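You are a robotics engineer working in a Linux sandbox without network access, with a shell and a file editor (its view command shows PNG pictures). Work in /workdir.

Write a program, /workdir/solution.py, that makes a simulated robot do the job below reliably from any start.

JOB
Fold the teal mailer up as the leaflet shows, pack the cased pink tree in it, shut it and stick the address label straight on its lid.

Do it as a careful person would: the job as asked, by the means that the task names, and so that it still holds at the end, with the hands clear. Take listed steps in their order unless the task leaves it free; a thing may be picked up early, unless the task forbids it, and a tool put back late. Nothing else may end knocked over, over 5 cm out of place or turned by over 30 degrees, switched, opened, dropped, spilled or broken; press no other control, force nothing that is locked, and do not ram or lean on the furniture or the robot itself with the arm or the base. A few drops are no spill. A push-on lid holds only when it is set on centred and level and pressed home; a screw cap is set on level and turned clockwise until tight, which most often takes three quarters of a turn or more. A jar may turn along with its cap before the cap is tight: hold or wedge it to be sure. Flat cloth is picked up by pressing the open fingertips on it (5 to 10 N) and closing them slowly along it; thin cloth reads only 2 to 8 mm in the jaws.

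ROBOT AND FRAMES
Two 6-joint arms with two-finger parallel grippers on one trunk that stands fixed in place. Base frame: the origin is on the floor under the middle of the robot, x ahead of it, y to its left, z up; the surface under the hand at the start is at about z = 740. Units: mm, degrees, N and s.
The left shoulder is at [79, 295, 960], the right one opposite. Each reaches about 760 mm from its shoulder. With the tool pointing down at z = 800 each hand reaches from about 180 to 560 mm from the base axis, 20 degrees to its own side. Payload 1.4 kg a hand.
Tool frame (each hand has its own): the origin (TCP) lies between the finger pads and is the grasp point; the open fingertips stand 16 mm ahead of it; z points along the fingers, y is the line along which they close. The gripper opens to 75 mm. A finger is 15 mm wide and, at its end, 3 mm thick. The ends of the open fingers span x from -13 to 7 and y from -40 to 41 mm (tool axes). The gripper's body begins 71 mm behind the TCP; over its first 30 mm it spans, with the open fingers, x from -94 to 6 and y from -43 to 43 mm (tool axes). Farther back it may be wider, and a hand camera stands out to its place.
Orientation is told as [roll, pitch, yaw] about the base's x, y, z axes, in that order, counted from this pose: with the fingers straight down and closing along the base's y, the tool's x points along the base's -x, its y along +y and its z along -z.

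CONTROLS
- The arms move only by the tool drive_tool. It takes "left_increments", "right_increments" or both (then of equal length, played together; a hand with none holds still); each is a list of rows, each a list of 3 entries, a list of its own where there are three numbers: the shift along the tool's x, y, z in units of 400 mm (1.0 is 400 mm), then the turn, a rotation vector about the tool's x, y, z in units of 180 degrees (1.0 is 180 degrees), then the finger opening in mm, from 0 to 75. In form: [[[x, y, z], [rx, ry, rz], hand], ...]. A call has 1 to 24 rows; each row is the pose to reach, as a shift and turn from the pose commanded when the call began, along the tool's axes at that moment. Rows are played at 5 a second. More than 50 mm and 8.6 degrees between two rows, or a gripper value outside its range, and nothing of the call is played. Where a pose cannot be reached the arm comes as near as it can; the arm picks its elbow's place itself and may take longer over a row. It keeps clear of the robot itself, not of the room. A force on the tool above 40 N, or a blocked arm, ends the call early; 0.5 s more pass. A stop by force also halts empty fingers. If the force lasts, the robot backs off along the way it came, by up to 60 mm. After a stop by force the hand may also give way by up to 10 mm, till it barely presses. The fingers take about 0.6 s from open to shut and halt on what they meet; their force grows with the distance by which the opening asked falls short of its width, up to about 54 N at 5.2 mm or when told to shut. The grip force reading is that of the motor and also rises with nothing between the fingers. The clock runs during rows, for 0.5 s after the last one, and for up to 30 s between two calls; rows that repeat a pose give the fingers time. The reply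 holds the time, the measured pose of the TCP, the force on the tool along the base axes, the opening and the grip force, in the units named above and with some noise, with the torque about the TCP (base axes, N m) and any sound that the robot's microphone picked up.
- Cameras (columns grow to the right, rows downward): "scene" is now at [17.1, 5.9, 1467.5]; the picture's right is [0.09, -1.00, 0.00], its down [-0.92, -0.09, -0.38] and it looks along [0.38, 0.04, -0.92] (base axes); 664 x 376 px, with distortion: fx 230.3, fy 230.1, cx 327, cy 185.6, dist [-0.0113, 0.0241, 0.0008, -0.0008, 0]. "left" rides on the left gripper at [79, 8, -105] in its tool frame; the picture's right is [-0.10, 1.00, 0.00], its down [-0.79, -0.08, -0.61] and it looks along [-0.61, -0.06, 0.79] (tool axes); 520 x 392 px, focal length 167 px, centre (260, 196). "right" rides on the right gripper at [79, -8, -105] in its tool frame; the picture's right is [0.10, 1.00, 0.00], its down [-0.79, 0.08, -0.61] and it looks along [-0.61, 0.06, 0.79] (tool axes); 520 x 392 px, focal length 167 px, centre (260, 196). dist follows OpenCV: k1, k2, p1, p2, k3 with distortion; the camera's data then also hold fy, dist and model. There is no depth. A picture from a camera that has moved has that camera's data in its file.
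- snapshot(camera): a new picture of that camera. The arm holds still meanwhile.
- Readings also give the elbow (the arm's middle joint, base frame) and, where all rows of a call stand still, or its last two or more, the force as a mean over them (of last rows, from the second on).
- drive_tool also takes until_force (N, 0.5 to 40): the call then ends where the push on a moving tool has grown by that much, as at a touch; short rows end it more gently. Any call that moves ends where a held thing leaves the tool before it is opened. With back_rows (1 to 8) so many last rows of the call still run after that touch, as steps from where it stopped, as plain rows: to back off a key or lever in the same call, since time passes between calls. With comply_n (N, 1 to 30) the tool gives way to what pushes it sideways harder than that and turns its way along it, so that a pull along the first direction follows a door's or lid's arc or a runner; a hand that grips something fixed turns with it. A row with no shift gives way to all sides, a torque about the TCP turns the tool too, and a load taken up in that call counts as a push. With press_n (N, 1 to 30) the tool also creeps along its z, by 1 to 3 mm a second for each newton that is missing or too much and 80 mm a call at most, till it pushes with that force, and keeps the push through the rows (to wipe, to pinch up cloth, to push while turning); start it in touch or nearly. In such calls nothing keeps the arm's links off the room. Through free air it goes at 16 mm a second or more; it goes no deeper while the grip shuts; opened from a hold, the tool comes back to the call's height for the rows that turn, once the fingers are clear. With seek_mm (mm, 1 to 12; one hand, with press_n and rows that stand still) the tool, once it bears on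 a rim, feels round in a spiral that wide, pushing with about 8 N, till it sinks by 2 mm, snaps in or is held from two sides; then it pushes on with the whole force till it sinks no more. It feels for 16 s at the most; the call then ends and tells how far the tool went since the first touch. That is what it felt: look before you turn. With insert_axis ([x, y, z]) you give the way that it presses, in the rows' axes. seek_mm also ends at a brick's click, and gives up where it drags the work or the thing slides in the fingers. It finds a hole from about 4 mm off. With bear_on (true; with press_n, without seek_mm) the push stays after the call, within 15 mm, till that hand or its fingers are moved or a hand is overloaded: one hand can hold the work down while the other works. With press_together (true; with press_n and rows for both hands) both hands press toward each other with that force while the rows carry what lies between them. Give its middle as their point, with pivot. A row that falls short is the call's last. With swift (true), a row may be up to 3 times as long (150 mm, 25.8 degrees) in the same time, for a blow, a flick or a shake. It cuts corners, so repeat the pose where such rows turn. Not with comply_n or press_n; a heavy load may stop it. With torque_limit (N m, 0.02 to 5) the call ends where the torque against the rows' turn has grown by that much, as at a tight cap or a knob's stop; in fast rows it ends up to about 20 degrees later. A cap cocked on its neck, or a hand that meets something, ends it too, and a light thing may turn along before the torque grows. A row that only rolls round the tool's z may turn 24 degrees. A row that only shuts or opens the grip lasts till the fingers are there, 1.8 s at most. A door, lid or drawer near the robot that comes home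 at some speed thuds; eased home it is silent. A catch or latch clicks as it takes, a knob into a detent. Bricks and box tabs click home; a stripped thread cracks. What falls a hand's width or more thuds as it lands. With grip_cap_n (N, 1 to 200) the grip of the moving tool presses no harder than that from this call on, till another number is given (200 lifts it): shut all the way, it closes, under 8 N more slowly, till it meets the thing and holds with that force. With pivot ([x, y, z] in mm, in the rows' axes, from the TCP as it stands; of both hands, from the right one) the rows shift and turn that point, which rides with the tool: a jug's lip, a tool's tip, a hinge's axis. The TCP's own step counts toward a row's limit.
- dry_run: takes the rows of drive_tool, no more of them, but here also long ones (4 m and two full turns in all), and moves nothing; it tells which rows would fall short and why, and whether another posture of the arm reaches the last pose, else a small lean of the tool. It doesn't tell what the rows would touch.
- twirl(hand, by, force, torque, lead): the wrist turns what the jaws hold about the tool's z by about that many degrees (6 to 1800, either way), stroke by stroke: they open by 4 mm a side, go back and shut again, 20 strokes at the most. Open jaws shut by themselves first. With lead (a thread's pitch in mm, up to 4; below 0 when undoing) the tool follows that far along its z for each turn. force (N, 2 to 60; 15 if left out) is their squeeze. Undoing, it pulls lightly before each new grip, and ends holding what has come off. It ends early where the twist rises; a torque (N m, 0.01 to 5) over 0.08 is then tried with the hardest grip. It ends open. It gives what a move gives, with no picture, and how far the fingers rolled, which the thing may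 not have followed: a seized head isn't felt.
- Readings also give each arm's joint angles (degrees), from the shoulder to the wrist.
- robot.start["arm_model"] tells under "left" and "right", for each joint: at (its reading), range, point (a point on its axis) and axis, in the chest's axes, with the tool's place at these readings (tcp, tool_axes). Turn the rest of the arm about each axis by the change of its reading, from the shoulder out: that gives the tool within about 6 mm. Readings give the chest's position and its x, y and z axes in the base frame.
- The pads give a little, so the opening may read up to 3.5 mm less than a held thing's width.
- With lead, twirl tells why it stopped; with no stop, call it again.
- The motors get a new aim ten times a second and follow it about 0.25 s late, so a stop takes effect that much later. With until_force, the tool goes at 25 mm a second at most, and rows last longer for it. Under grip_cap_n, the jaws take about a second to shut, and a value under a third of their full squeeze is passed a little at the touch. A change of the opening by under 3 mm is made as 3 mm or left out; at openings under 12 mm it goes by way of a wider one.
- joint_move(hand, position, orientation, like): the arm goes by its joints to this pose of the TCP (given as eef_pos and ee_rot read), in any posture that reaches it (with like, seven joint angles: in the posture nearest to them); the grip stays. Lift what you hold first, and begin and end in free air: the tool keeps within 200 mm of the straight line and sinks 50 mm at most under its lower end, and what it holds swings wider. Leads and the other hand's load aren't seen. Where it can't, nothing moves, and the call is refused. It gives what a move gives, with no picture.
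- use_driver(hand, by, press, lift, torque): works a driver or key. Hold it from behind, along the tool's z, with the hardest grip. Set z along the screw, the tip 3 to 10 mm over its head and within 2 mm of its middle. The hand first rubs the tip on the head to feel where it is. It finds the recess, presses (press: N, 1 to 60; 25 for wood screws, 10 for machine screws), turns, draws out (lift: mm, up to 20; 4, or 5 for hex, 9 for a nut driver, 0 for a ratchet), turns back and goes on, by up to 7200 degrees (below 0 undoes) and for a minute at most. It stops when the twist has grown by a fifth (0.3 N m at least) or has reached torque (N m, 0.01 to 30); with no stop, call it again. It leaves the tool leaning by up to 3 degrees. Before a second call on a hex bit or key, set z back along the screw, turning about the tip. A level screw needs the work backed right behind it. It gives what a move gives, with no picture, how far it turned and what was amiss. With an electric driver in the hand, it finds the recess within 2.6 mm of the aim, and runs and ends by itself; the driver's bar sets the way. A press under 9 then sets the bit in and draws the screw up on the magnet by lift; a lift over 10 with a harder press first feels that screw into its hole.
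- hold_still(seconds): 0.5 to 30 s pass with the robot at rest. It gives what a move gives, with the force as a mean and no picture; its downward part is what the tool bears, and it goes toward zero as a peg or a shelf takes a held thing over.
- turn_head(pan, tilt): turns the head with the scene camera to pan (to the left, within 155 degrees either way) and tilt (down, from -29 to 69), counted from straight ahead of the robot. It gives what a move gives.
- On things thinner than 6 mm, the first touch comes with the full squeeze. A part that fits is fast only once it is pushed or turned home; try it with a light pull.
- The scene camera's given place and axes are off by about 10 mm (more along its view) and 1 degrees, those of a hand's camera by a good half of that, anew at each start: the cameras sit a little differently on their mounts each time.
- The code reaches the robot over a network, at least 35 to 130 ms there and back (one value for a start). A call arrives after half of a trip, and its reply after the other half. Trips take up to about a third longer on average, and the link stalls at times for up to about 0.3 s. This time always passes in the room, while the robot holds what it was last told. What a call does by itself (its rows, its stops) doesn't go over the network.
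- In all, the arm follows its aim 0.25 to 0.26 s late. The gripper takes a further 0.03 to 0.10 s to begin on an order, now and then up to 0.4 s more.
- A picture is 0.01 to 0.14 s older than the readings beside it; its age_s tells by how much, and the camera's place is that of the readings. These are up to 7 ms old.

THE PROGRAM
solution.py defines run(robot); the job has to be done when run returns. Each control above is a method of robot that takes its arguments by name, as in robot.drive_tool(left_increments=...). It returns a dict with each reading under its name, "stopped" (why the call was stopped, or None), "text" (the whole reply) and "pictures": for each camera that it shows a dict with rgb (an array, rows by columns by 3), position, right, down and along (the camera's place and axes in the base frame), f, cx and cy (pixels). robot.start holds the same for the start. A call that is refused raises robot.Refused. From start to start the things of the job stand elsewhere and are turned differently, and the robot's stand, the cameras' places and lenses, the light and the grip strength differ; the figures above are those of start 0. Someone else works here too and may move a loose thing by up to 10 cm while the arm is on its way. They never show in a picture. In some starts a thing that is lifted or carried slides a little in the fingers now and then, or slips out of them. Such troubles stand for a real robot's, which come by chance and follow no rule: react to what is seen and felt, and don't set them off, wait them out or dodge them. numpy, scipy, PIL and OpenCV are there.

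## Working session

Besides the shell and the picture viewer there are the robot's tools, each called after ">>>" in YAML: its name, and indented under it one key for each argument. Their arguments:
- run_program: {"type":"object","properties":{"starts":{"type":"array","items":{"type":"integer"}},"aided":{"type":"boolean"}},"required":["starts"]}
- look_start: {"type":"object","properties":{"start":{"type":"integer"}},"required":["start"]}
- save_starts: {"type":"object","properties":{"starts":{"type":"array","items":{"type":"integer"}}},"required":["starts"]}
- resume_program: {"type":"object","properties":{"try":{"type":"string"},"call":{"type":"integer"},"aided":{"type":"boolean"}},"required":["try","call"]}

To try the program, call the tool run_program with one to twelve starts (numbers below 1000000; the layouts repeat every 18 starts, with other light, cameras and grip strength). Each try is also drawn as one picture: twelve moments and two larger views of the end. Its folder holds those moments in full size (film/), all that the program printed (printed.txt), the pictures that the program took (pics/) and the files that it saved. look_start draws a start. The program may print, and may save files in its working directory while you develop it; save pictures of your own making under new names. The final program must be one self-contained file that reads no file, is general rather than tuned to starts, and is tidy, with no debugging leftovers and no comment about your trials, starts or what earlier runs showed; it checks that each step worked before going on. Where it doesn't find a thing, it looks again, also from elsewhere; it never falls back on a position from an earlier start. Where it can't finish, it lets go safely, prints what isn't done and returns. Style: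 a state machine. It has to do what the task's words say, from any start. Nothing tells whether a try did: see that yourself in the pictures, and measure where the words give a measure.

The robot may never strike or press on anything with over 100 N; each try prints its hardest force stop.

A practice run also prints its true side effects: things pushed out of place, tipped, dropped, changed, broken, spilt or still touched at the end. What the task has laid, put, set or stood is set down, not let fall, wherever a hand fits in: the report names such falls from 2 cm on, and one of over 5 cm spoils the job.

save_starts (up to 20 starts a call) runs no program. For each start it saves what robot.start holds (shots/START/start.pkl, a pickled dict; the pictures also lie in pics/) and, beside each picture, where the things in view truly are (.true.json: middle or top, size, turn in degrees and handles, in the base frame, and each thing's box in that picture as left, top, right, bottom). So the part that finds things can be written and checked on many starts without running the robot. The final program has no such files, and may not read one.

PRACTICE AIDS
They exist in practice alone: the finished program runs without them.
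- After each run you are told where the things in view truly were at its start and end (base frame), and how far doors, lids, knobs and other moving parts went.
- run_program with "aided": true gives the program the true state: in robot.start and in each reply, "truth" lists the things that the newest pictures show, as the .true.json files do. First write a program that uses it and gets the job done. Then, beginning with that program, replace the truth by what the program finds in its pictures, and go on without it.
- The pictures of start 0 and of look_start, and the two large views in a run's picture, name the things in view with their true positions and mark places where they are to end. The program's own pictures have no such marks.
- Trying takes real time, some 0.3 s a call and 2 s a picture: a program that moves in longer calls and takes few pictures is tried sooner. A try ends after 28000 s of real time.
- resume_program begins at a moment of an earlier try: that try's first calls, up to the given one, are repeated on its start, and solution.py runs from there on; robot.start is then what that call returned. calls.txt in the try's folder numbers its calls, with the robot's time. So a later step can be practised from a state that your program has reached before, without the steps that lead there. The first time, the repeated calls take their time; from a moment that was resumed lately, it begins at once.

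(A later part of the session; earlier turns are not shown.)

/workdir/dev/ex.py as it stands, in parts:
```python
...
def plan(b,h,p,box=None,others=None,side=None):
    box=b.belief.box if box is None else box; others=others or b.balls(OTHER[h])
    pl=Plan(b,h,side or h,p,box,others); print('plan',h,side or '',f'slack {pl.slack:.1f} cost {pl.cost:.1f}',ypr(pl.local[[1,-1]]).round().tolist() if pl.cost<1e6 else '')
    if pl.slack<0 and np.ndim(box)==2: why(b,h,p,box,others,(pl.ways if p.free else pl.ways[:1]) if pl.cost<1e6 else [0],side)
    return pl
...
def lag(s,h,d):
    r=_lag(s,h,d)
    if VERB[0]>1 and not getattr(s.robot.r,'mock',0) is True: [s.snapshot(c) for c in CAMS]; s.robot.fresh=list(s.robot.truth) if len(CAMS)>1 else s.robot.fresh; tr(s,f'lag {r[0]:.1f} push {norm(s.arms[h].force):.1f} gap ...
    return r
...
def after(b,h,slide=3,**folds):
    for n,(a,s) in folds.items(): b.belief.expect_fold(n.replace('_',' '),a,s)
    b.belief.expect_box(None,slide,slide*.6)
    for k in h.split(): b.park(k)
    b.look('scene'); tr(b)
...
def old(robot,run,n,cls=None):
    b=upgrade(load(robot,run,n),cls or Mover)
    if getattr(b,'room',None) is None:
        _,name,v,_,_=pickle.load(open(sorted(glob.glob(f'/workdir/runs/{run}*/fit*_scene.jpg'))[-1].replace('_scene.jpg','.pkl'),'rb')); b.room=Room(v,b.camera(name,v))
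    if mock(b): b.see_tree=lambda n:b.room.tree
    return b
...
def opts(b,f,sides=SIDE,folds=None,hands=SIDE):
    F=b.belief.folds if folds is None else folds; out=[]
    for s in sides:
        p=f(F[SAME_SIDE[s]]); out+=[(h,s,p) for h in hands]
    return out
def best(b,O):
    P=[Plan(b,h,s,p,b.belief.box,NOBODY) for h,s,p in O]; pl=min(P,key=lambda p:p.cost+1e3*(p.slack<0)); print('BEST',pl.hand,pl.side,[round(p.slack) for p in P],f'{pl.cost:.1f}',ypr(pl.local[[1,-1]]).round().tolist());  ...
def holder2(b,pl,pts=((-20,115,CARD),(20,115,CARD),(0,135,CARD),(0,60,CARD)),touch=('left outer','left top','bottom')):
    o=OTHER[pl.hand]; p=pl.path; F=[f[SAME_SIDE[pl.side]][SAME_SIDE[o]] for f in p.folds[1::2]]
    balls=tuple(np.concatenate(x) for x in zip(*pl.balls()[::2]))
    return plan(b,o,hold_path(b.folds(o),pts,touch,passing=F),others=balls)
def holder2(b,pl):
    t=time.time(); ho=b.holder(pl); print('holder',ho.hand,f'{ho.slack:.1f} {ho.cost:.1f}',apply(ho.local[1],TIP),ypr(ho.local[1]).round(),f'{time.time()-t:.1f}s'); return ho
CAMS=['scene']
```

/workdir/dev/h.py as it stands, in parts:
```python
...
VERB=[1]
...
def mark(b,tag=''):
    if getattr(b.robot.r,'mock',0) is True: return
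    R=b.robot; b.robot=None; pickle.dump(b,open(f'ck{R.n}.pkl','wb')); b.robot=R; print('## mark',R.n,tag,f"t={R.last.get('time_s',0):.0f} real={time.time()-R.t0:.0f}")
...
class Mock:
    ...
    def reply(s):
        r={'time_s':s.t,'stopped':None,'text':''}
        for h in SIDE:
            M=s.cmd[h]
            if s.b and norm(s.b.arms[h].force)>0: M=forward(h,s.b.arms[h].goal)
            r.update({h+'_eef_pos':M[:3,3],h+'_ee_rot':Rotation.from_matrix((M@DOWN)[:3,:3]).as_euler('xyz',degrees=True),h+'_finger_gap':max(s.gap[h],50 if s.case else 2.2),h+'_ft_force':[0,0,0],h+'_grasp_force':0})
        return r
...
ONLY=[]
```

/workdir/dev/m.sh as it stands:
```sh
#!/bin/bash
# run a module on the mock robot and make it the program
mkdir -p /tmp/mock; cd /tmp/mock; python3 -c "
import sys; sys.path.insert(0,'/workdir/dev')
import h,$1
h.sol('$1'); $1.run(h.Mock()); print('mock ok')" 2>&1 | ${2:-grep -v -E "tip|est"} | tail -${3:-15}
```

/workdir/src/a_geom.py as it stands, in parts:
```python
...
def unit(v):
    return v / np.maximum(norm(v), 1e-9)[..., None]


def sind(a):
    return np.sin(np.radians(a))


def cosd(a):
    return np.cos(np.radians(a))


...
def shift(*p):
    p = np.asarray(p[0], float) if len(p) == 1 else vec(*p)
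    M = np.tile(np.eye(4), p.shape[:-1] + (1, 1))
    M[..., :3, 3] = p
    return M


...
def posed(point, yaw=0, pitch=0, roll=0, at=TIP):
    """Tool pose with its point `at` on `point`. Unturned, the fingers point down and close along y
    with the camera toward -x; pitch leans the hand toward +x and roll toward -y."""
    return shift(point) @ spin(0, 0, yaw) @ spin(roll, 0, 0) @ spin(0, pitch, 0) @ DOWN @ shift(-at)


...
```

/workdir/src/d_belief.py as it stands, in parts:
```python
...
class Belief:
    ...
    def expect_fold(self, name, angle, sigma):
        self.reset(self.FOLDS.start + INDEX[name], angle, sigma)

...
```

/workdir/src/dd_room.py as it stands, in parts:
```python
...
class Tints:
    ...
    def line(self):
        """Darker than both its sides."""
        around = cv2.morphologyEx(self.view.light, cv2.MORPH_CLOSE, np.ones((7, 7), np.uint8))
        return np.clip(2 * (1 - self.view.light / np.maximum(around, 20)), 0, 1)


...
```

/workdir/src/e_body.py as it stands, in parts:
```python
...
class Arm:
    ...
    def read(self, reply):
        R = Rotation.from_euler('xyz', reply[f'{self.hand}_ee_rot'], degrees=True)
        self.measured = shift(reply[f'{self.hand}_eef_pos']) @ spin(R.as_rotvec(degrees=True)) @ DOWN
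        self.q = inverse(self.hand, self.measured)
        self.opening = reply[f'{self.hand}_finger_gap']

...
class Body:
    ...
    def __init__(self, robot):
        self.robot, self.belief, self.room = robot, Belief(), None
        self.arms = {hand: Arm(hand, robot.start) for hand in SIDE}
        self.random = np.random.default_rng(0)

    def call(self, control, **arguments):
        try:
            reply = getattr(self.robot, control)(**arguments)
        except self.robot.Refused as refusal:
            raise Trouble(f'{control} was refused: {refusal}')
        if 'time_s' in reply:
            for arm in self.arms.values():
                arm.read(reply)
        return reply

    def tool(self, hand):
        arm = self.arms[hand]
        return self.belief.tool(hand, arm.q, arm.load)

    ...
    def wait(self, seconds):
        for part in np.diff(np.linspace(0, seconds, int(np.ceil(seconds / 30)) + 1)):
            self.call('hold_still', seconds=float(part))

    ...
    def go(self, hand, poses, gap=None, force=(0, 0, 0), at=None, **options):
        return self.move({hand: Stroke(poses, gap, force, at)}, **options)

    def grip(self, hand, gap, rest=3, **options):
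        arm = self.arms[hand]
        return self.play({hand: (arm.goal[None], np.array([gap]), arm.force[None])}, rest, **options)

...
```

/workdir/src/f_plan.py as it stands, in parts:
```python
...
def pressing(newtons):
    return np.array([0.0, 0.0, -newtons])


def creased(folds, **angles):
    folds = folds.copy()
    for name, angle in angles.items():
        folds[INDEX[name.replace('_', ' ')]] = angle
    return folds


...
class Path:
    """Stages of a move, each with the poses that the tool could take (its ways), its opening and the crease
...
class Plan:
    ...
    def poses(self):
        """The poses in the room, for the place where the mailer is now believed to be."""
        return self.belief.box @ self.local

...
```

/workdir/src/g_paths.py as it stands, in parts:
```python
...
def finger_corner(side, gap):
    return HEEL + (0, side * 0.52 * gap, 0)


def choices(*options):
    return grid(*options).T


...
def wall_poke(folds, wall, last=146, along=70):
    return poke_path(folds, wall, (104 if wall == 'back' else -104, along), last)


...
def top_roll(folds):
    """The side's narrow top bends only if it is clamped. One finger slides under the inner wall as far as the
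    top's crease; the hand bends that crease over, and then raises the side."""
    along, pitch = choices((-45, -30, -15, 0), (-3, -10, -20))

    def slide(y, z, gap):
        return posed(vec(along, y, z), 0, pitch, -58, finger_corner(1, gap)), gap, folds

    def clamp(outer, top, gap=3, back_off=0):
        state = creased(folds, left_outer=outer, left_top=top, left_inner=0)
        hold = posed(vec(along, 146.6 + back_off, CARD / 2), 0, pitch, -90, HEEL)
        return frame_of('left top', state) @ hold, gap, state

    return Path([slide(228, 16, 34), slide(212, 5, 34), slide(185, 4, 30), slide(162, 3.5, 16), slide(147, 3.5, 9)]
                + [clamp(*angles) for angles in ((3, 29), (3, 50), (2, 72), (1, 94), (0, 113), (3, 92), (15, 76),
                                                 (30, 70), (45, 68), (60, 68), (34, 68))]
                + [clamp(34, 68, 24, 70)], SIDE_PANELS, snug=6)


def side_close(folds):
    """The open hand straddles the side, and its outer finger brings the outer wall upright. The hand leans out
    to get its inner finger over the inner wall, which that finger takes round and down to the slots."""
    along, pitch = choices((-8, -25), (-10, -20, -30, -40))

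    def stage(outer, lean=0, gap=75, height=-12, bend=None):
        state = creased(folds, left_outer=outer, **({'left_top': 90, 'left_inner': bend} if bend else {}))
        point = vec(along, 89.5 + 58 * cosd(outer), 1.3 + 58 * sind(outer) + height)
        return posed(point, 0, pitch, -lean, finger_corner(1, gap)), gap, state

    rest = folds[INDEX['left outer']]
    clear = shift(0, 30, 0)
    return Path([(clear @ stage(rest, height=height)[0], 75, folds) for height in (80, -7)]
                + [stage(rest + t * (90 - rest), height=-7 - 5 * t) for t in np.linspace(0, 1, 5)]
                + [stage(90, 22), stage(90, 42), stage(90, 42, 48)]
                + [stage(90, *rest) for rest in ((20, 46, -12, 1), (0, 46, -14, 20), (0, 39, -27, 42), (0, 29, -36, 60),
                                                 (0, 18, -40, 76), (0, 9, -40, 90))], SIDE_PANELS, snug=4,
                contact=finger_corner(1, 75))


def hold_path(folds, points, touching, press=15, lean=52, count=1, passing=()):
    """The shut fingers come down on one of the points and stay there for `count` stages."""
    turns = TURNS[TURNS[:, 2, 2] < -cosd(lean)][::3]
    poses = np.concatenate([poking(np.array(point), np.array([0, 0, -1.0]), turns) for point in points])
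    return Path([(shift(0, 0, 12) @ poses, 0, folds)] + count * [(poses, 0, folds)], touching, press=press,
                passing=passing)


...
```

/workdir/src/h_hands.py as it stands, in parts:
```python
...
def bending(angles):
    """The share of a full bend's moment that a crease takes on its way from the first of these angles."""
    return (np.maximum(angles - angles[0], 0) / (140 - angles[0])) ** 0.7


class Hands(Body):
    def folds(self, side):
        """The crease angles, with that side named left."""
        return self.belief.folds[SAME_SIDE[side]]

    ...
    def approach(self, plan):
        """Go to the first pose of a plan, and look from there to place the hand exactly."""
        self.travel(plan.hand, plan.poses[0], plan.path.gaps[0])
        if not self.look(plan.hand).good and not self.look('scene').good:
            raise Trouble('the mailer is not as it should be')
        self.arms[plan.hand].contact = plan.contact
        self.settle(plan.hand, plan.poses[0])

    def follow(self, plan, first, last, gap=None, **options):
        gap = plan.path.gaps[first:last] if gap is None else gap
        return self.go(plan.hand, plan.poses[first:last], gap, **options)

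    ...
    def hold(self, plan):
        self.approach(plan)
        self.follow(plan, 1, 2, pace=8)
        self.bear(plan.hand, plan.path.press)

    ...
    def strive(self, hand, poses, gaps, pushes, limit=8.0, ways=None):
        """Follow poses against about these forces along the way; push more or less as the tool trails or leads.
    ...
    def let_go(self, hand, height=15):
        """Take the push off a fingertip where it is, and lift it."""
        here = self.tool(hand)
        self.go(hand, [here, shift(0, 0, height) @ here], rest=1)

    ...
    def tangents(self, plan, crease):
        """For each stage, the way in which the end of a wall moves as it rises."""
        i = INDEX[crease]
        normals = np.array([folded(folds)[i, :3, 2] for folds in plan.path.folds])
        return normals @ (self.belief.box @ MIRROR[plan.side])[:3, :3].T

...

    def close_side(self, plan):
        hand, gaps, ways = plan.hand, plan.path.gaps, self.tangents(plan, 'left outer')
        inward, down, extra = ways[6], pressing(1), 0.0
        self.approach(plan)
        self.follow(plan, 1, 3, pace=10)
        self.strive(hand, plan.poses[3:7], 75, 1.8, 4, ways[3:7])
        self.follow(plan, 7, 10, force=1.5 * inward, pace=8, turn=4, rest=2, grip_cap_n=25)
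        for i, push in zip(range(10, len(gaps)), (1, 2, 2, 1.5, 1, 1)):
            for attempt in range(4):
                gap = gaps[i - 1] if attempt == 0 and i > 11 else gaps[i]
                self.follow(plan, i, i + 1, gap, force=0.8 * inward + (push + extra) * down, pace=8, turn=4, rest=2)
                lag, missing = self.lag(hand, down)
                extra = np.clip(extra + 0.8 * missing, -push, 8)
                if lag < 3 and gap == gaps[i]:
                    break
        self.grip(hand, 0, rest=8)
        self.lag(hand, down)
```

>>> resume_program:
  try: "063_start8"
  call: 506
  aided: true

```text
start 8: the program ran to its end; ended at 1028 s after 141 calls; force stops 0; side effects: post box right side is still touched; post box left side is still touched; post box left inner is still touched; picture: runs/064_start8/film.png
truly, at the start (base frame, mm): teal mailer middle [401.0, 14.0, 741.0], turned -96.0 degrees; cased pink tree middle [578.0, 191.0, 760.0], turned 142.0 degrees; teal mailer inside top [405.0, 14.0, 743.0], turned -96.0 degrees; address label middle [566.0, -280.0, 815.0], turned -73.0 degrees; orange carnelian tree middle [371.0, 485.0, 772.0], turned -90.0 degrees; yellow citrine tree middle [406.0, 425.0, 772.0], turned -90.0 degrees; purple amethyst tree middle [451.0, 485.0, 772.0], turned -90.0 degrees; blue sodalite tree middle [486.0, 425.0, 772.0], turned -90.0 degrees; stepped side middle [483.0, 551.0, 850.0], turned -90.0 degrees; stepped side middle [483.0, 599.0, 850.0], turned -90.0 degrees; slotted block middle [484.0, 575.0, 750.0], turned -90.0 degrees; green aventurine tree middle [536.0, 485.0, 772.0], turned -90.0 degrees; new roller middle [531.0, -750.0, 766.0], turned -90.0 degrees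; roller cradle middle [531.0, -745.0, 752.0], turned -90.0 degrees; red garnet tree middle [571.0, 425.0, 772.0], turned -90.0 degrees; teal mailer left inner wall middle [421.0, 195.0, 741.0], turned to 0.0 degrees (shut 90.0, open 0.0)
truly, at the end (base frame, mm): teal mailer middle [376.0, 18.0, 741.0], turned -88.0 degrees; cased pink tree middle [641.0, 347.0, 760.0], turned 179.0 degrees; teal mailer inside top [380.0, 18.0, 743.0], turned -88.0 degrees; address label middle [566.0, -280.0, 815.0], turned -73.0 degrees; teal mailer left front ear middle [337.0, 102.0, 772.0], turned to 89.6 degrees (shut 90.0, open 0.0); teal mailer right wall top middle [381.0, -131.0, 742.0], turned to 1.3 degrees (shut 90.0, open 0.0); teal mailer left inner wall middle [373.0, 100.0, 774.0], turned to 113.3 degrees (shut 90.0, open 0.0); teal mailer left outer wall middle [373.0, 106.0, 771.0], turned to 90.1 degrees (shut 90.0, open 0.0); teal mailer right outer wall middle [380.0, -99.0, 741.0], turned to -0.0 degrees (shut 90.0, open 0.0); teal mailer right inner wall middle [382.0, -162.0, 751.0], turned to 18.2 degrees (shut 90.0, open 0.0); teal mailer left back ear middle [410.0, 105.0, 772.0], turned to 89.6 degrees (shut 90.0, open 0.0); teal mailer right front ear middle [317.0, -95.0, 769.0], turned to -0.9 degrees (shut 90.0, open 0.0); teal mailer right back ear middle [443.0, -91.0, 769.0], turned to -1.1 degrees (shut 90.0, open 0.0); teal mailer front wall middle [313.0, 16.0, 770.0], turned to 82.6 degrees (shut 90.0, open 0.0); teal mailer back wall middle [439.0, 20.0, 770.0], turned to 82.6 degrees (shut 90.0, open 0.0); teal mailer left lid wing middle [446.0, 119.0, 857.0], turned to 0.5 degrees (shut 90.0, open 0.0)
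truly, parts that move: teal mailer left inner wall turns from 90 (shut) to 0 (open) degrees: 0 at the start, 0 to 113.3 on the way, 113.3 at the end; teal mailer left lid wing turns from 90 (shut) to 0 (open) degrees: 0.5 at the start, 0.5 to 0.5 on the way, 0.5 at the end; teal mailer left front ear turns from 90 (shut) to 0 (open) degrees: -0.9 at the start, -0.9 to 152.5 on the way, 89.6 at the end; teal mailer left wall top turns from 90 (shut) to 0 (open) degrees: 1.1 at the start, 1 to 91.7 on the way, 67.6 at the end; teal mailer right wall top turns from 90 (shut) to 0 (open) degrees: 0.3 at the start, 0.3 to 2.1 on the way, 1.3 at the end; teal mailer right outer wall turns from 90 (shut) to 0 (open) degrees: 0.1 at the start, -0 to 2.2 on the way, -0 at the end; teal mailer right inner wall turns from 90 (shut) to 0 (open) degrees: 18.2 at the start, 18.2 to 18.2 on the way, 18.2 at the end; teal mailer right front ear turns from 90 (shut) to 0 (open) degrees: -0.9 at the start, -0.9 to -0.9 on the way, -0.9 at the end
 tip [65.9 70.4 42.7] | front 85 back 90 Lfear 89 Lbear 83 Louter 23 Ltop 53 Linner 16 0
588 lag 1.5 push 2.0 gap 0.0 tip [64.  70.4 43. ] | front 85 back 90 Lfear 89 Lbear 83 Louter 23 Ltop 53 Linner 16 0
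590 lag 0.7 push 2.3 gap 0.0 tip [63.1 70.6 43. ] | front 85 back 90 Lfear 89 Lbear 83 Louter 22 Ltop 53 Linner 16 0
593 lag -1.5 push 0.0 gap 0.0 tip [92.2 70.8 36.7] | front 85 back 80 Lfear 89 Lbear 83 Louter 22 Ltop 53 Linner 16 0
## mark 593 nudged t=983 real=207
plan left  slack 2.3 cost 0.3 [[-0.0, -20.0, 0.0], [-0.0, -20.0, 0.0]]
   fit 596 left 0.80 279
596  | front 85 back 80 Lfear 89 Lbear 83 Louter 22 Ltop 53 Linner 16 0
604 lag 0.6 push 1.8 gap 75.0 tip [-17.5  96.4  35.2] | front 79 back 80 Lfear 131 Lbear 83 Louter 38 Ltop 53 Linner 16 0
607 lag 3.5 push 1.9 gap 75.0 tip [-17.7  86.6  44.2] | front 79 back 80 Lfear 132 Lbear 83 Louter 52 Ltop 53 Linner 16 0
610 lag 2.7 push 2.4 gap 75.0 tip [-17.8  70.2  51.1] | front 79 back 80 Lfear 89 Lbear 85 Louter 70 Ltop 53 Linner 16 0
613 lag -0.4 push 2.7 gap 75.0 tip [-17.   50.1  51.5] | front 79 back 79 Lfear 95 Lbear 94 Louter 91 Ltop 50 Linner 16 0
617 lag -0.5 push 1.3 gap 45.6 tip [-19.4  68.7  57. ] | front 79 back 79 Lfear 93 Lbear 92 Louter 89 Ltop 63 Linner 30 0
620 lag 0.6 push 2.0 gap 45.6 tip [-19.1  66.3  48.1] | front 80 back 80 Lfear 95 Lbear 95 Louter 90 Ltop 68 Linner 47 0
623 lag 2.9 push 2.2 gap 45.6 tip [-17.5  65.3  37.9] | front 80 back 80 Lfear 97 Lbear 97 Louter 91 Ltop 68 Linner 60 0
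626 lag 0.9 push 3.2 gap 38.8 tip [-17.9  68.2  35.4] | front 80 back 80 Lfear 96 Lbear 96 Louter 91 Ltop 68 Linner 70 0
629 lag 2.6 push 3.0 gap 38.8 tip [-16.8  69.7  28.5] | front 80 back 80 Lfear 95 Lbear 95 Louter 91 Ltop 68 Linner 76 0
632 lag 0.6 push 3.9 gap 28.4 tip [-17.8  73.7  26.1] | front 81 back 81 Lfear 94 Lbear 94 Louter 91 Ltop 68 Linner 90 0
635 lag 0.2 push 3.7 gap 28.4 tip [-17.5  75.3  22.3] | front 81 back 81 Lfear 92 Lbear 92 Louter 90 Ltop 68 Linner 92 0
638 lag -0.4 push 3.7 gap 18.8 tip [-18.2  79.1  21.2] | front 81 back 81 Lfear 90 Lbear 90 Louter 90 Ltop 68 Linner 103 0
641 lag -2.2 push 3.6 gap 18.4 tip [-17.7  80.5  19.8] | front 82 back 82 Lfear 89 Lbear 89 Louter 89 Ltop 68 Linner 103 0
644 lag -2.2 push 2.8 gap 9.6 tip [-17.9  84.4  19.4] | front 82 back 82 Lfear 90 Lbear 90 Louter 90 Ltop 68 Linner 112 0
647 lag -2.3 push 2.8 gap 8.6 tip [-18.   84.7  19.4] | front 83 back 83 Lfear 90 Lbear 90 Louter 90 Ltop 68 Linner 113 0
## mark 647 end t=1028 real=301
```

```bash
cd /workdir; grep -v -E "holder|BEST|fit|plan" runs/064_start8/printed.txt | cut -c1-150 | head -24
```

```text
526  | front 77 back 75 Lfear 89 Lbear 83 Louter 0 Ltop 1 Linner 21 0
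## mark 526 steered t=878 real=31
538  | front 77 back 75 Lfear 89 Lbear 83 Louter 0 Ltop 1 Linner 21 0
542  | front 77 back 75 Lfear 89 Lbear 83 Louter 0 Ltop 1 Linner 21 0
549 lag 0.3 push 1.5 gap 2.2 tip [  5.8 142.2  34.9] | front 77 back 75 Lfear 89 Lbear 83 Louter 14 Ltop 77 Linner 7 4
551 lag 2.8 push 1.6 gap 2.2 tip [  6.2 135.8  48.3] | front 77 back 75 Lfear 89 Lbear 83 Louter 26 Ltop 79 Linner 6 4
553 lag 1.3 push 2.1 gap 2.2 tip [  5.3 120.   58.4] | front 77 back 75 Lfear 89 Lbear 83 Louter 52 Ltop 70 Linner 6 2
555 lag -0.3 push 2.4 gap 2.2 tip [  5.6 118.5  59.1] | front 77 back 75 Lfear 89 Lbear 83 Louter 54 Ltop 68 Linner 5 2
560  | front 77 back 75 Lfear 89 Lbear 83 Louter 25 Ltop 53 Linner 16 0
[-2.9 74.4 75.5  0.2  0.6 89.  82.5 26.5 60.  12.   0.9 -0.1 -1.6 -0.   3.6 16.2  0.3]
## mark 560 rolled t=940 real=140
568 lag 1.0 push 0.0 gap 0.0 tip [-77.1  65.3  40.5] | front 77 back 75 Lfear 89 Lbear 83 Louter 25 Ltop 53 Linner 16 0
570 lag 0.5 push 0.7 gap 0.0 tip [-68.5  65.7  42.8] | front 81 back 75 Lfear 89 Lbear 83 Louter 25 Ltop 53 Linner 16 0
572 lag 0.1 push 1.2 gap 0.0 tip [-59.8  65.6  43.7] | front 92 back 75 Lfear 89 Lbear 83 Louter 25 Ltop 53 Linner 16 0
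575 lag -1.0 push 0.0 gap 0.0 tip [-89.4  65.2  37.8] | front 85 back 75 Lfear 89 Lbear 83 Louter 25 Ltop 53 Linner 16 0
582 lag 0.9 push 0.0 gap 0.0 tip [79.9 71.3 41. ] | front 85 back 75 Lfear 89 Lbear 83 Louter 25 Ltop 53 Linner 16 0
584 lag 1.1 push 0.7 gap 0.0 tip [71.6 71.5 41.7] | front 85 back 87 Lfear 89 Lbear 83 Louter 25 Ltop 53 Linner 16 0
586 lag 3.5 push 1.3 gap 0.0 tip [65.9 70.4 42.7] | front 85 back 90 Lfear 89 Lbear 83 Louter 23 Ltop 53 Linner 16 0
588 lag 1.5 push 2.0 gap 0.0 tip [64.  70.4 43. ] | front 85 back 90 Lfear 89 Lbear 83 Louter 23 Ltop 53 Linner 16 0
590 lag 0.7 push 2.3 gap 0.0 tip [63.1 70.6 43. ] | front 85 back 90 Lfear 89 Lbear 83 Louter 22 Ltop 53 Linner 16 0
593 lag -1.5 push 0.0 gap 0.0 tip [92.2 70.8 36.7] | front 85 back 80 Lfear 89 Lbear 83 Louter 22 Ltop 53 Linner 16 0
## mark 593 nudged t=983 real=207
596  | front 85 back 80 Lfear 89 Lbear 83 Louter 22 Ltop 53 Linner 16 0
604 lag 0.6 push 1.8 gap 75.0 tip [-17.5  96.4  35.2] | front 79 back 80 Lfear 131 Lbear 83 Louter 38 Ltop 53 Linner 16 0
```

```bash
cd /workdir; cat > dev/x12.py <<'E'
from ex import *
def run(robot):
    b=old(robot,'064',647); VERB[0]=2; B=b.belief; ONLY[:]='front back Lfear Lbear Louter Ltop Linner'.split(); h='left'; CAMS[:]=['scene','right']; D=pressing(1)
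    P=lambda z,lean=0,x=-10:B.box@posed((x,84.7,z),0,-20,-lean)
    b.arms[h].contact=TIP
    for cap in (8,14,22):
        b.go(h,P(22),14,rest=2); b.go(h,P(34),14,rest=2); b.grip(h,0,rest=8,grip_cap_n=cap); b.lag(h,D)
        for f in (10,16,21):
            b.go(h,P(30),force=f*D,rest=4); l,_=b.lag(h,D)
            if l<-8: break
        b.go(h,b.tool(h),rest=1)
    b.go(h,P(22),14,rest=2); b.go(h,P(34),14,rest=2); b.grip(h,0,rest=8,grip_cap_n=45); b.lag(h,D)
    for lean in (-8,-16,0):
        b.go(h,P(34,lean),force=15*D,rest=4); b.lag(h,D)
    mark(b,'end')
E
dev/m.sh x12 "grep -v est" 20
```

```text
mock ok
```

>>> resume_program:
  try: "064_start8"
  call: 647
  aided: true

```text
start 8: the program ran to its end; ended at 1076 s after 56 calls; force stops 0; side effects: post box right side is still touched; post box left side is still touched; post box left inner is still touched; picture: runs/065_start8/film.png
truly, at the start (base frame, mm): teal mailer middle [401.0, 14.0, 741.0], turned -96.0 degrees; cased pink tree middle [578.0, 191.0, 760.0], turned 142.0 degrees; teal mailer inside top [405.0, 14.0, 743.0], turned -96.0 degrees; address label middle [566.0, -280.0, 815.0], turned -73.0 degrees; orange carnelian tree middle [371.0, 485.0, 772.0], turned -90.0 degrees; yellow citrine tree middle [406.0, 425.0, 772.0], turned -90.0 degrees; purple amethyst tree middle [451.0, 485.0, 772.0], turned -90.0 degrees; blue sodalite tree middle [486.0, 425.0, 772.0], turned -90.0 degrees; stepped side middle [483.0, 551.0, 850.0], turned -90.0 degrees; stepped side middle [483.0, 599.0, 850.0], turned -90.0 degrees; slotted block middle [484.0, 575.0, 750.0], turned -90.0 degrees; green aventurine tree middle [536.0, 485.0, 772.0], turned -90.0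 degrees; new roller middle [531.0, -750.0, 766.0], turned -90.0 degrees; roller cradle middle [531.0, -745.0, 752.0], turned -90.0 degrees; red garnet tree middle [571.0, 425.0, 772.0], turned -90.0 degrees; teal mailer left inner wall middle [421.0, 195.0, 741.0], turned to 0.0 degrees (shut 90.0, open 0.0)
truly, at the end (base frame, mm): teal mailer middle [376.0, 18.0, 741.0], turned -88.0 degrees; cased pink tree middle [641.0, 347.0, 760.0], turned 179.0 degrees; teal mailer inside top [379.0, 19.0, 743.0], turned -88.0 degrees; address label middle [566.0, -280.0, 815.0], turned -73.0 degrees; teal mailer right wall top middle [381.0, -131.0, 742.0], turned to 1.3 degrees (shut 90.0, open 0.0); teal mailer left wall top middle [372.0, 103.0, 800.0], turned to 77.6 degrees (shut 90.0, open 0.0); teal mailer left inner wall middle [372.0, 100.0, 772.0], turned to 102.7 degrees (shut 90.0, open 0.0); teal mailer left outer wall middle [372.0, 107.0, 771.0], turned to 89.8 degrees (shut 90.0, open 0.0); teal mailer left front ear middle [336.0, 102.0, 772.0], turned to 89.5 degrees (shut 90.0, open 0.0); teal mailer right outer wall middle [380.0, -99.0, 741.0], turned to -0.0 degrees (shut 90.0, open 0.0); teal mailer right inner wall middle [382.0, -161.0, 751.0], turned to 18.2 degrees (shut 90.0, open 0.0); teal mailer left back ear middle [408.0, 105.0, 772.0], turned to 89.5 degrees (shut 90.0, open 0.0); teal mailer right front ear middle [317.0, -95.0, 769.0], turned to -0.9 degrees (shut 90.0, open 0.0); teal mailer right back ear middle [442.0, -90.0, 769.0], turned to -1.1 degrees (shut 90.0, open 0.0); teal mailer front wall middle [313.0, 16.0, 770.0], turned to 83.7 degrees (shut 90.0, open 0.0); teal mailer left lid wing middle [443.0, 119.0, 858.0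], turned to 0.5 degrees (shut 90.0, open 0.0)
truly, parts that move: teal mailer left inner wall turns from 90 (shut) to 0 (open) degrees: 0 at the start, 0 to 113.3 on the way, 102.7 at the end; teal mailer left lid wing turns from 90 (shut) to 0 (open) degrees: 0.5 at the start, 0.5 to 0.5 on the way, 0.5 at the end; teal mailer left wall top turns from 90 (shut) to 0 (open) degrees: 1 at the start, 1 to 91.7 on the way, 77.6 at the end; teal mailer front wall turns from 90 (shut) to 0 (open) degrees: 78.4 at the start, 76.4 to 92.3 on the way, 83.7 at the end; teal mailer left front ear turns from 90 (shut) to 0 (open) degrees: 89.3 at the start, 89.2 to 135.3 on the way, 89.5 at the end; teal mailer left outer wall turns from 90 (shut) to 0 (open) degrees: -0 at the start, -0 to 91.4 on the way, 89.8 at the end; teal mailer left back ear turns from 90 (shut) to 0 (open) degrees: 82.7 at the start, 82.5 to 97.1 on the way, 89.5 at the end; teal mailer back wall turns from 90 (shut) to 0 (open) degrees: 75.4 at the start, 75.1 to 90 on the way, 83.5 at the end
652 lag -3.9 push 0.0 gap 9.2 tip [-11.9  85.1  30.1] | front 83 back 83 Lfear 90 Lbear 90 Louter 90 Ltop 70 Linner 110 2
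655 lag -6.8 push 10.0 gap 9.2 tip [-13.   85.2  23.2] | front 83 back 83 Lfear 90 Lbear 90 Louter 90 Ltop 71 Linner 109 0
658 lag -14.8 push 16.0 gap 9.2 tip [-16.2  85.3  15.2] | front 83 back 83 Lfear 90 Lbear 90 Louter 90 Ltop 75 Linner 105 0
664 lag -0.8 push 0.0 gap 9.0 tip [-9.1 85.5 33.1] | front 83 back 83 Lfear 90 Lbear 90 Louter 90 Ltop 75 Linner 105 0
667 lag 4.0 push 10.0 gap 9.2 tip [-8.9 84.2 33.9] | front 83 back 83 Lfear 90 Lbear 90 Louter 90 Ltop 76 Linner 104 0
  !! 668 heard: click, click
670 lag -1.3 push 16.0 gap 9.2 tip [-9.  84.3 28.7] | front 84 back 83 Lfear 90 Lbear 90 Louter 90 Ltop 80 Linner 100 0
673 lag -8.5 push 21.0 gap 9.2 tip [-10.6  85.   21.5] | front 84 back 84 Lfear 90 Lbear 90 Louter 90 Ltop 80 Linner 100 0
679 lag -0.4 push 0.0 gap 9.0 tip [-8.7 85.2 33.6] | front 84 back 84 Lfear 90 Lbear 90 Louter 90 Ltop 80 Linner 101 0
682 lag 4.0 push 10.0 gap 9.0 tip [-8.8 83.8 34. ] | front 84 back 84 Lfear 90 Lbear 90 Louter 90 Ltop 80 Linner 101 0
685 lag 4.3 push 16.0 gap 9.0 tip [-8.5 83.4 34.3] | front 84 back 84 Lfear 90 Lbear 90 Louter 90 Ltop 80 Linner 101 0
688 lag 3.0 push 21.0 gap 9.0 tip [-9.6 85.2 33. ] | front 84 back 84 Lfear 90 Lbear 90 Louter 90 Ltop 80 Linner 101 0
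694 lag -0.6 push 0.0 gap 8.8 tip [-8.5 85.5 33.4] | front 84 back 84 Lfear 90 Lbear 90 Louter 90 Ltop 79 Linner 101 0
697 lag -0.6 push 15.0 gap 10.4 tip [-9.5 84.  33.4] | front 84 back 84 Lfear 90 Lbear 90 Louter 90 Ltop 80 Linner 100 0
700 lag -1.4 push 15.0 gap 14.0 tip [-10.3  85.   32.6] | front 84 back 84 Lfear 90 Lbear 90 Louter 90 Ltop 84 Linner 96 0
703 lag -1.9 push 15.0 gap 8.8 tip [-9.7 84.1 32.1] | front 84 back 84 Lfear 90 Lbear 90 Louter 90 Ltop 78 Linner 103 0
## mark 703 end t=1076 real=113
```

```bash
cd /workdir; cat runs/065_start8/printed.txt | cut -c1-150 | head -8
```

```text
652 lag -3.9 push 0.0 gap 9.2 tip [-11.9  85.1  30.1] | front 83 back 83 Lfear 90 Lbear 90 Louter 90 Ltop 70 Linner 110 2
655 lag -6.8 push 10.0 gap 9.2 tip [-13.   85.2  23.2] | front 83 back 83 Lfear 90 Lbear 90 Louter 90 Ltop 71 Linner 109 0
658 lag -14.8 push 16.0 gap 9.2 tip [-16.2  85.3  15.2] | front 83 back 83 Lfear 90 Lbear 90 Louter 90 Ltop 75 Linner 105 0
664 lag -0.8 push 0.0 gap 9.0 tip [-9.1 85.5 33.1] | front 83 back 83 Lfear 90 Lbear 90 Louter 90 Ltop 75 Linner 105 0
667 lag 4.0 push 10.0 gap 9.2 tip [-8.9 84.2 33.9] | front 83 back 83 Lfear 90 Lbear 90 Louter 90 Ltop 76 Linner 104 0
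  !! 668 heard: click, click
670 lag -1.3 push 16.0 gap 9.2 tip [-9.  84.3 28.7] | front 84 back 83 Lfear 90 Lbear 90 Louter 90 Ltop 80 Linner 100 0
673 lag -8.5 push 21.0 gap 9.2 tip [-10.6  85.   21.5] | front 84 back 84 Lfear 90 Lbear 90 Louter 90 Ltop 80 Linner 100 0
```

```bash
cd /workdir; python3 - <<'E'
s=open('src/g_paths.py').read()
a=s.index("def side_close("); b=s.index("def hold_path(")
s=s[:a]+'''def side_close(folds):
    """The open hand straddles the side, leaning out, and its outer finger brings the outer wall upright.
    The inner finger then takes the inner wall round and down; leaning in, the hand seats the tabs."""
    along, pitch = choices((-5, -20, 10), (0, -10, -20, -30, -40))

    def stage(outer, lean=42, gap=75, depth=11, bend=None, clear=0):
        state = creased(folds, left_outer=outer, **({'left_top': 80, 'left_inner': bend} if bend else {}))
        slope = max(outer, 48)
        point = vec(along, 89.5 + 58 * cosd(outer) - depth * cosd(slope) + clear,
                    max(1.3 + 58 * sind(outer) - depth * sind(slope), 3))
        return posed(point, 0, pitch, -lean, finger_corner(1, gap)), gap, state

    rest = folds[INDEX['left outer']]
    start = stage(rest, clear=9)
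    return Path([(start[0] @ shift(0, 0, -75), *start[1:]), start] + [stage(a) for a in np.linspace(rest, 90, 5)]
                + [stage(90, *rest) for rest in ((42, 48), (20, 46, 12, 10), (0, 46, 14, 30), (0, 39, 27, 52),
                                                 (0, 29, 36, 70), (0, 18, 40, 86), (0, 9, 38, 100), (0, 9, 26, 100),
                                                 (-14, 9, 26, 100), (0, 24, -15, 100))],
                SIDE_PANELS, snug=4, contact=finger_corner(1, 48))


'''+s[b:]
s=s.replace("(1, 94), (0, 113), (3, 92)","(1, 96), (0, 118), (3, 94)")
open('src/g_paths.py','w').write(s)
s=open('src/h_hands.py').read()
a=s.index("    def close_side(")
s=s[:a]+'''    def close_side(self, plan):
        """Tells if the tabs have clicked home."""
        hand, gaps, ways = plan.hand, plan.path.gaps, self.tangents(plan, 'left outer')
        inward, down, extra, clicks = ways[6], pressing(1), 0.0, self.clicks
        self.approach(plan)
        self.follow(plan, 1, 3, pace=10)
        self.strive(hand, plan.poses[3:7], 75, 1.8, 4, ways[3:7])
        self.follow(plan, 7, 9, force=1.5 * inward, pace=8, turn=4, rest=2, grip_cap_n=25)
        for i, push in zip(range(9, 14), (1, 2, 2.5, 2.5, 2)):
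            for attempt in range(4):
                gap = gaps[i - 1] if attempt == 0 and i > 9 else gaps[i]
                self.follow(plan, i, i + 1, gap, force=0.8 * inward + (push + extra) * down, pace=8, turn=4, rest=2)
                lag, missing = self.lag(hand, down)
                extra = np.clip(extra + 0.8 * missing, -push, 8)
                if lag < 3 and gap == gaps[i]:
                    break
        self.grip(hand, 0, rest=4)
        for squeeze in (14, 10, 18, 14, 22, 12):
            if self.clicks > clicks or self.arms[hand].opening > 13:
                break
            self.go(hand, [self.tool(hand), plan.poses[14]], 14, rest=1)
            self.grip(hand, 0, rest=6, grip_cap_n=squeeze)
            self.follow(plan, 14, 15, 0, force=16 * down, rest=2)
            self.follow(plan, 15, 16, 0, force=19 * down, turn=3, rest=3)
            self.lag(hand, down)
        self.go(hand, self.tool(hand))
        self.grip(hand, 24, rest=2, grip_cap_n=200)
        self.go(hand, plan.poses[[14, 16]], pace=10)
        return self.clicks > clicks
'''
open('src/h_hands.py','w').write(s)
s=open('src/e_body.py').read()
s=s.replace("self.random = np.random.default_rng(0)","self.random, self.clicks = np.random.default_rng(0), 0")
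s=s.replace('''                arm.read(reply)
        return reply
''','''                arm.read(reply)
        self.clicks += sum(line.count('click') for line in reply['text'].splitlines() if line.startswith('heard'))
        return reply
''')
open('src/e_body.py','w').write(s)
E
echo "Body.clicks=0" >> dev/ex.py
cat > dev/x12.py <<'E'
from ex import *
def run(robot):
    b=old(robot,'064',560); B=b.belief; ONLY[:]='front back Lfear Lbear Louter Ltop Linner'.split(); h='left'
    pl=plan(b,h,side_close(b.folds(h))); VERB[0]=2; CAMS[:]=['scene','right']
    print(b.close_side(pl)); VERB[0]=0; b.let_go('right')
    after(b,'left right',2,left_outer=(90,1),left_top=(80,2),left_inner=(100,2),front=(84,2),back=(84,2),left_front_ear=(90,1),left_back_ear=(90,1))
    mark(b,'end')
E
dev/m.sh x12 "grep -v est" 20
```

```text
plan left  slack 14.8 cost 0.1 [[-0.0, -30.0, -42.0], [-0.0, -30.0, 0.0]]
False
603  | None
mock ok
```

>>> resume_program:
  try: "064_start8"
  call: 560
  aided: true

```text
start 8: the program crashed; ended at 972 s after 39 calls; force stops 0; side effects: post box left side is still touched; post box left inner is still touched; picture: runs/066_start8/film.png
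truly, at the start (base frame, mm): teal mailer middle [401.0, 14.0, 741.0], turned -96.0 degrees; cased pink tree middle [578.0, 191.0, 760.0], turned 142.0 degrees; teal mailer inside top [405.0, 14.0, 743.0], turned -96.0 degrees; address label middle [566.0, -280.0, 815.0], turned -73.0 degrees; orange carnelian tree middle [371.0, 485.0, 772.0], turned -90.0 degrees; yellow citrine tree middle [406.0, 425.0, 772.0], turned -90.0 degrees; purple amethyst tree middle [451.0, 485.0, 772.0], turned -90.0 degrees; blue sodalite tree middle [486.0, 425.0, 772.0], turned -90.0 degrees; stepped side middle [483.0, 551.0, 850.0], turned -90.0 degrees; stepped side middle [483.0, 599.0, 850.0], turned -90.0 degrees; slotted block middle [484.0, 575.0, 750.0], turned -90.0 degrees; green aventurine tree middle [536.0, 485.0, 772.0], turned -90.0 degrees; new roller middle [531.0, -750.0, 766.0], turned -90.0 degrees; roller cradle middle [531.0, -745.0, 752.0], turned -90.0 degrees; red garnet tree middle [571.0, 425.0, 772.0], turned -90.0 degrees; teal mailer left inner wall middle [421.0, 195.0, 741.0], turned to 0.0 degrees (shut 90.0, open 0.0)
truly, at the end (base frame, mm): teal mailer middle [382.0, 17.0, 742.0], turned -90.0 degrees; cased pink tree middle [641.0, 347.0, 760.0], turned 179.0 degrees; teal mailer inside top [386.0, 17.0, 743.0], turned -90.0 degrees; address label middle [566.0, -280.0, 815.0], turned -73.0 degrees; teal mailer left inner wall middle [382.0, 81.0, 784.0], turned to 93.2 degrees (shut 90.0, open 0.0); teal mailer right wall top middle [383.0, -133.0, 742.0], turned to 1.3 degrees (shut 90.0, open 0.0); teal mailer left wall top middle [382.0, 102.0, 803.0], turned to 45.5 degrees (shut 90.0, open 0.0); teal mailer left outer wall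 middle [382.0, 105.0, 772.0], turned to 90.2 degrees (shut 90.0, open 0.0); teal mailer right outer wall middle [383.0, -101.0, 742.0], turned to 0.3 degrees (shut 90.0, open 0.0); teal mailer left back ear middle [422.0, 101.0, 775.0], turned to 92.6 degrees (shut 90.0, open 0.0); teal mailer right inner wall middle [384.0, -163.0, 751.0], turned to 18.2 degrees (shut 90.0, open 0.0); teal mailer left front ear middle [342.0, 100.0, 775.0], turned to 92.6 degrees (shut 90.0, open 0.0); teal mailer right front ear middle [318.0, -95.0, 768.0], turned to -0.9 degrees (shut 90.0, open 0.0); teal mailer right back ear middle [449.0, -94.0, 768.0], turned to -1.1 degrees (shut 90.0, open 0.0); teal mailer back wall middle [448.0, 17.0, 770.0], turned to 77.0 degrees (shut 90.0, open 0.0); teal mailer front wall middle [317.0, 16.0, 770.0], turned to 77.2 degrees (shut 90.0, open 0.0)
truly, parts that move: teal mailer left inner wall turns from 90 (shut) to 0 (open) degrees: 0 at the start, 0 to 93.2 on the way, 93.2 at the end; teal mailer left lid wing turns from 90 (shut) to 0 (open) degrees: 0.5 at the start, 0.5 to 0.5 on the way, 0.5 at the end; teal mailer left wall top turns from 90 (shut) to 0 (open) degrees: 1 at the start, 1 to 91.7 on the way, 45.5 at the end; teal mailer front wall turns from 90 (shut) to 0 (open) degrees: 78.4 at the start, 76.4 to 78.4 on the way, 77.2 at the end; teal mailer left front ear turns from 90 (shut) to 0 (open) degrees: 89.3 at the start, 89.2 to 104.5 on the way, 92.6 at the end; teal mailer left outer wall turns from 90 (shut) to 0 (open) degrees: -0 at the start, -0 to 93.2 on the way, 90.2 at the end; teal mailer left back ear turns from 90 (shut) to 0 (open) degrees: 82.7 at the start, 82.6 to 103.1 on the way, 92.6 at the end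; teal mailer back wall turns from 90 (shut) to 0 (open) degrees: 75.4 at the start, 75 to 77 on the way, 77 at the end
 16 2
582 lag 0.5 push 2.7 gap 75.0 tip [16.3 63.  76.4] | front 77 back 75 Lfear 90 Lbear 91 Louter 88 Ltop 51 Linner 16 2
586 lag 6.4 push 1.3 gap 46.4 tip [19.  63.1 55. ] | front 77 back 76 Lfear 104 Lbear 103 Louter 93 Ltop 55 Linner 49 0
589 lag 5.3 push 2.6 gap 46.6 tip [19.3 63.2 53.8] | front 77 back 76 Lfear 104 Lbear 102 Louter 93 Ltop 55 Linner 52 0
592 lag 3.1 push 3.9 gap 46.6 tip [18.9 63.3 51.8] | front 77 back 76 Lfear 102 Lbear 101 Louter 93 Ltop 54 Linner 56 0
595 lag 0.7 push 4.6 gap 46.6 tip [19.  63.7 49.3] | front 77 back 76 Lfear 101 Lbear 100 Louter 92 Ltop 53 Linner 60 0
598 lag -2.6 push 5.8 gap 46.6 tip [16.5 65.1 33.3] | front 77 back 77 Lfear 95 Lbear 95 Louter 91 Ltop 47 Linner 86 0
  STOP 599 stopped in row 3 (left hand): the held thing left the tool; the commanded pose is now the measured one
Traceback (most recent call last):
  File "/workdir/dev/x12.py", line 5, in run
    print(b.close_side(pl)); VERB[0]=0; b.let_go('right')
          ~~~~~~~~~~~~^^^^
  File "/workdir/src/h_hands.py", line 207, in close_side
    self.follow(plan, i, i + 1, gap, force=0.8 * inward + (push + extra) * down, pace=8, turn=4, rest=2)
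    ~~~~~~~~~~~^^^^^^^^^^^^^^^^^^^^^^^^^^^^^^^^^^^^^^^^^^^^^^^^^^^^^^^^^^^^^^^^^^^^^^^^^^^^^^^^^^^^^^^^^
  File "/workdir/src/h_hands.py", line 40, in follow
    return self.go(plan.hand, plan.poses[first:last], gap, **options)
           ~~~~~~~^^^^^^^^^^^^^^^^^^^^^^^^^^^^^^^^^^^^^^^^^^^^^^^^^^^
  File "/workdir/src/e_body.py", line 179, in go
    return self.move({hand: Stroke(poses, gap, force, at)}, **options)
           ~~~~~~~~~^^^^^^^^^^^^^^^^^^^^^^^^^^^^^^^^^^^^^^^^^^^^^^^^^^
  File "/workdir/src/e_body.py", line 176, in move
    return self.play({hand: [np.concatenate(p) for p in zip(*parts[hand])] for hand in parts}, rest, **options)
           ~~~~~~~~~^^^^^^^^^^^^^^^^^^^^^^^^^^^^^^^^^^^^^^^^^^^^^^^^^^^^^^^^^^^^^^^^^^^^^^^^^^^^^^^^^^^^^^^^^^^
  File "/workdir/dev/ex.py", line 59, in play
    r=_play(s,tracks,*a,**k)
  File "/workdir/src/e_body.py", line 151, in play
    raise (Slip if 'left the tool' in reason else Trouble)(f'a move ended early: {reason}')
e_body.Slip: a move ended early: stopped in row 3 (left hand): the held thing left the tool; the commanded pose is now the measured one
```

```bash
cd /workdir; cat runs/066_start8/printed.txt | cut -c1-150 | head -10
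```

```text
plan left  slack 14.8 cost 0.1 [[-0.0, -30.0, -42.0], [-0.0, -30.0, 0.0]]
   fit 563 left 0.84 432
563  | front 77 Lfear 89 Lbear 83 Louter 25 Ltop 53 Linner 16 0
570 lag -3.2 push 1.8 gap 75.0 tip [15.5 96.7 63.8] | front 77 back 75 Lfear 89 Lbear 83 Louter 40 Ltop 53 Linner 16 2
573 lag 2.8 push 1.4 gap 75.0 tip [16.5 90.3 69.1] | front 77 back 75 Lfear 89 Lbear 83 Louter 48 Ltop 53 Linner 16 2
576 lag 4.6 push 1.8 gap 75.0 tip [16.6 79.5 72.7] | front 77 back 75 Lfear 89 Lbear 83 Louter 64 Ltop 53 Linner 16 2
579 lag 1.3 push 2.4 gap 75.0 tip [16.3 63.8 77. ] | front 77 back 75 Lfear 89 Lbear 89 Louter 87 Ltop 52 Linner 16 2
582 lag 0.5 push 2.7 gap 75.0 tip [16.3 63.  76.4] | front 77 back 75 Lfear 90 Lbear 91 Louter 88 Ltop 51 Linner 16 2
586 lag 6.4 push 1.3 gap 46.4 tip [19.  63.1 55. ] | front 77 back 76 Lfear 104 Lbear 103 Louter 93 Ltop 55 Linner 49 0
589 lag 5.3 push 2.6 gap 46.6 tip [19.3 63.2 53.8] | front 77 back 76 Lfear 104 Lbear 102 Louter 93 Ltop 55 Linner 52 0
```

```bash
cd /workdir; cat > dev/x11.py <<'E'
from ex import *
def run(robot):
    b=old(robot,'061',427); VERB[0]=0; B=b.belief; ONLY[:]='front back lid Lfear Lbear Rfear Rbear'.split()
    B.expect_fold('front',85,1)
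    for w in ('back','front'):
        pl=best(b,[o for y in (70,30) for o in opts(b,lambda f:wall_poke(f,w,142,y))]); ho=holder2(b,pl); h=pl.hand
        b.hold(ho); ang=pl.path.folds[:,INDEX[w]]; T=b.tangents(pl,w); D=unit(T[-1]+pressing(1.3))
        b.approach(pl); b.follow(pl,1,None,force=3*bending(ang[1:])[:,None]*T[1:],pace=10,turn=4,rest=1); VERB[0]=2; b.lag(h,T[-1])
        for f in (7,12,17,21):
            b.follow(pl,-1,None,force=f*D,rest=3); l,_=b.lag(h,T[-1])
            if l<-10: break
        b.wait(20); b.lag(h,T[-1])
        b.go(h,pl.poses[::-1],pace=10); b.lag(h,T[-1])
        VERB[0]=0; b.let_go(ho.hand)
        after(b,'left right',2,**{w:(86,6)}); mark(b,w)
E
dev/m.sh x11 "grep -v est" 20
```

```text
BEST right right [1, -99, -99, 3, -3, -99, -99, -2] 1.9 [[-30.0, 40.0, 50.0], [-15.0, 20.0, 50.0]]
holder left 3.7 0.8 [  4.7 132.1   7.3] [-45. -40. -30.] 4.9s
451  | None
BEST right right [3, 3, 3, 3, 3, 3, 3, 3] 1.1 [[120.0, -10.0, -30.0], [120.0, -10.0, -30.0]]
holder left 3.7 0.6 [  2.9 130.5   7.3] [-60. -40. -10.] 5.0s
478  | None
mock ok
```

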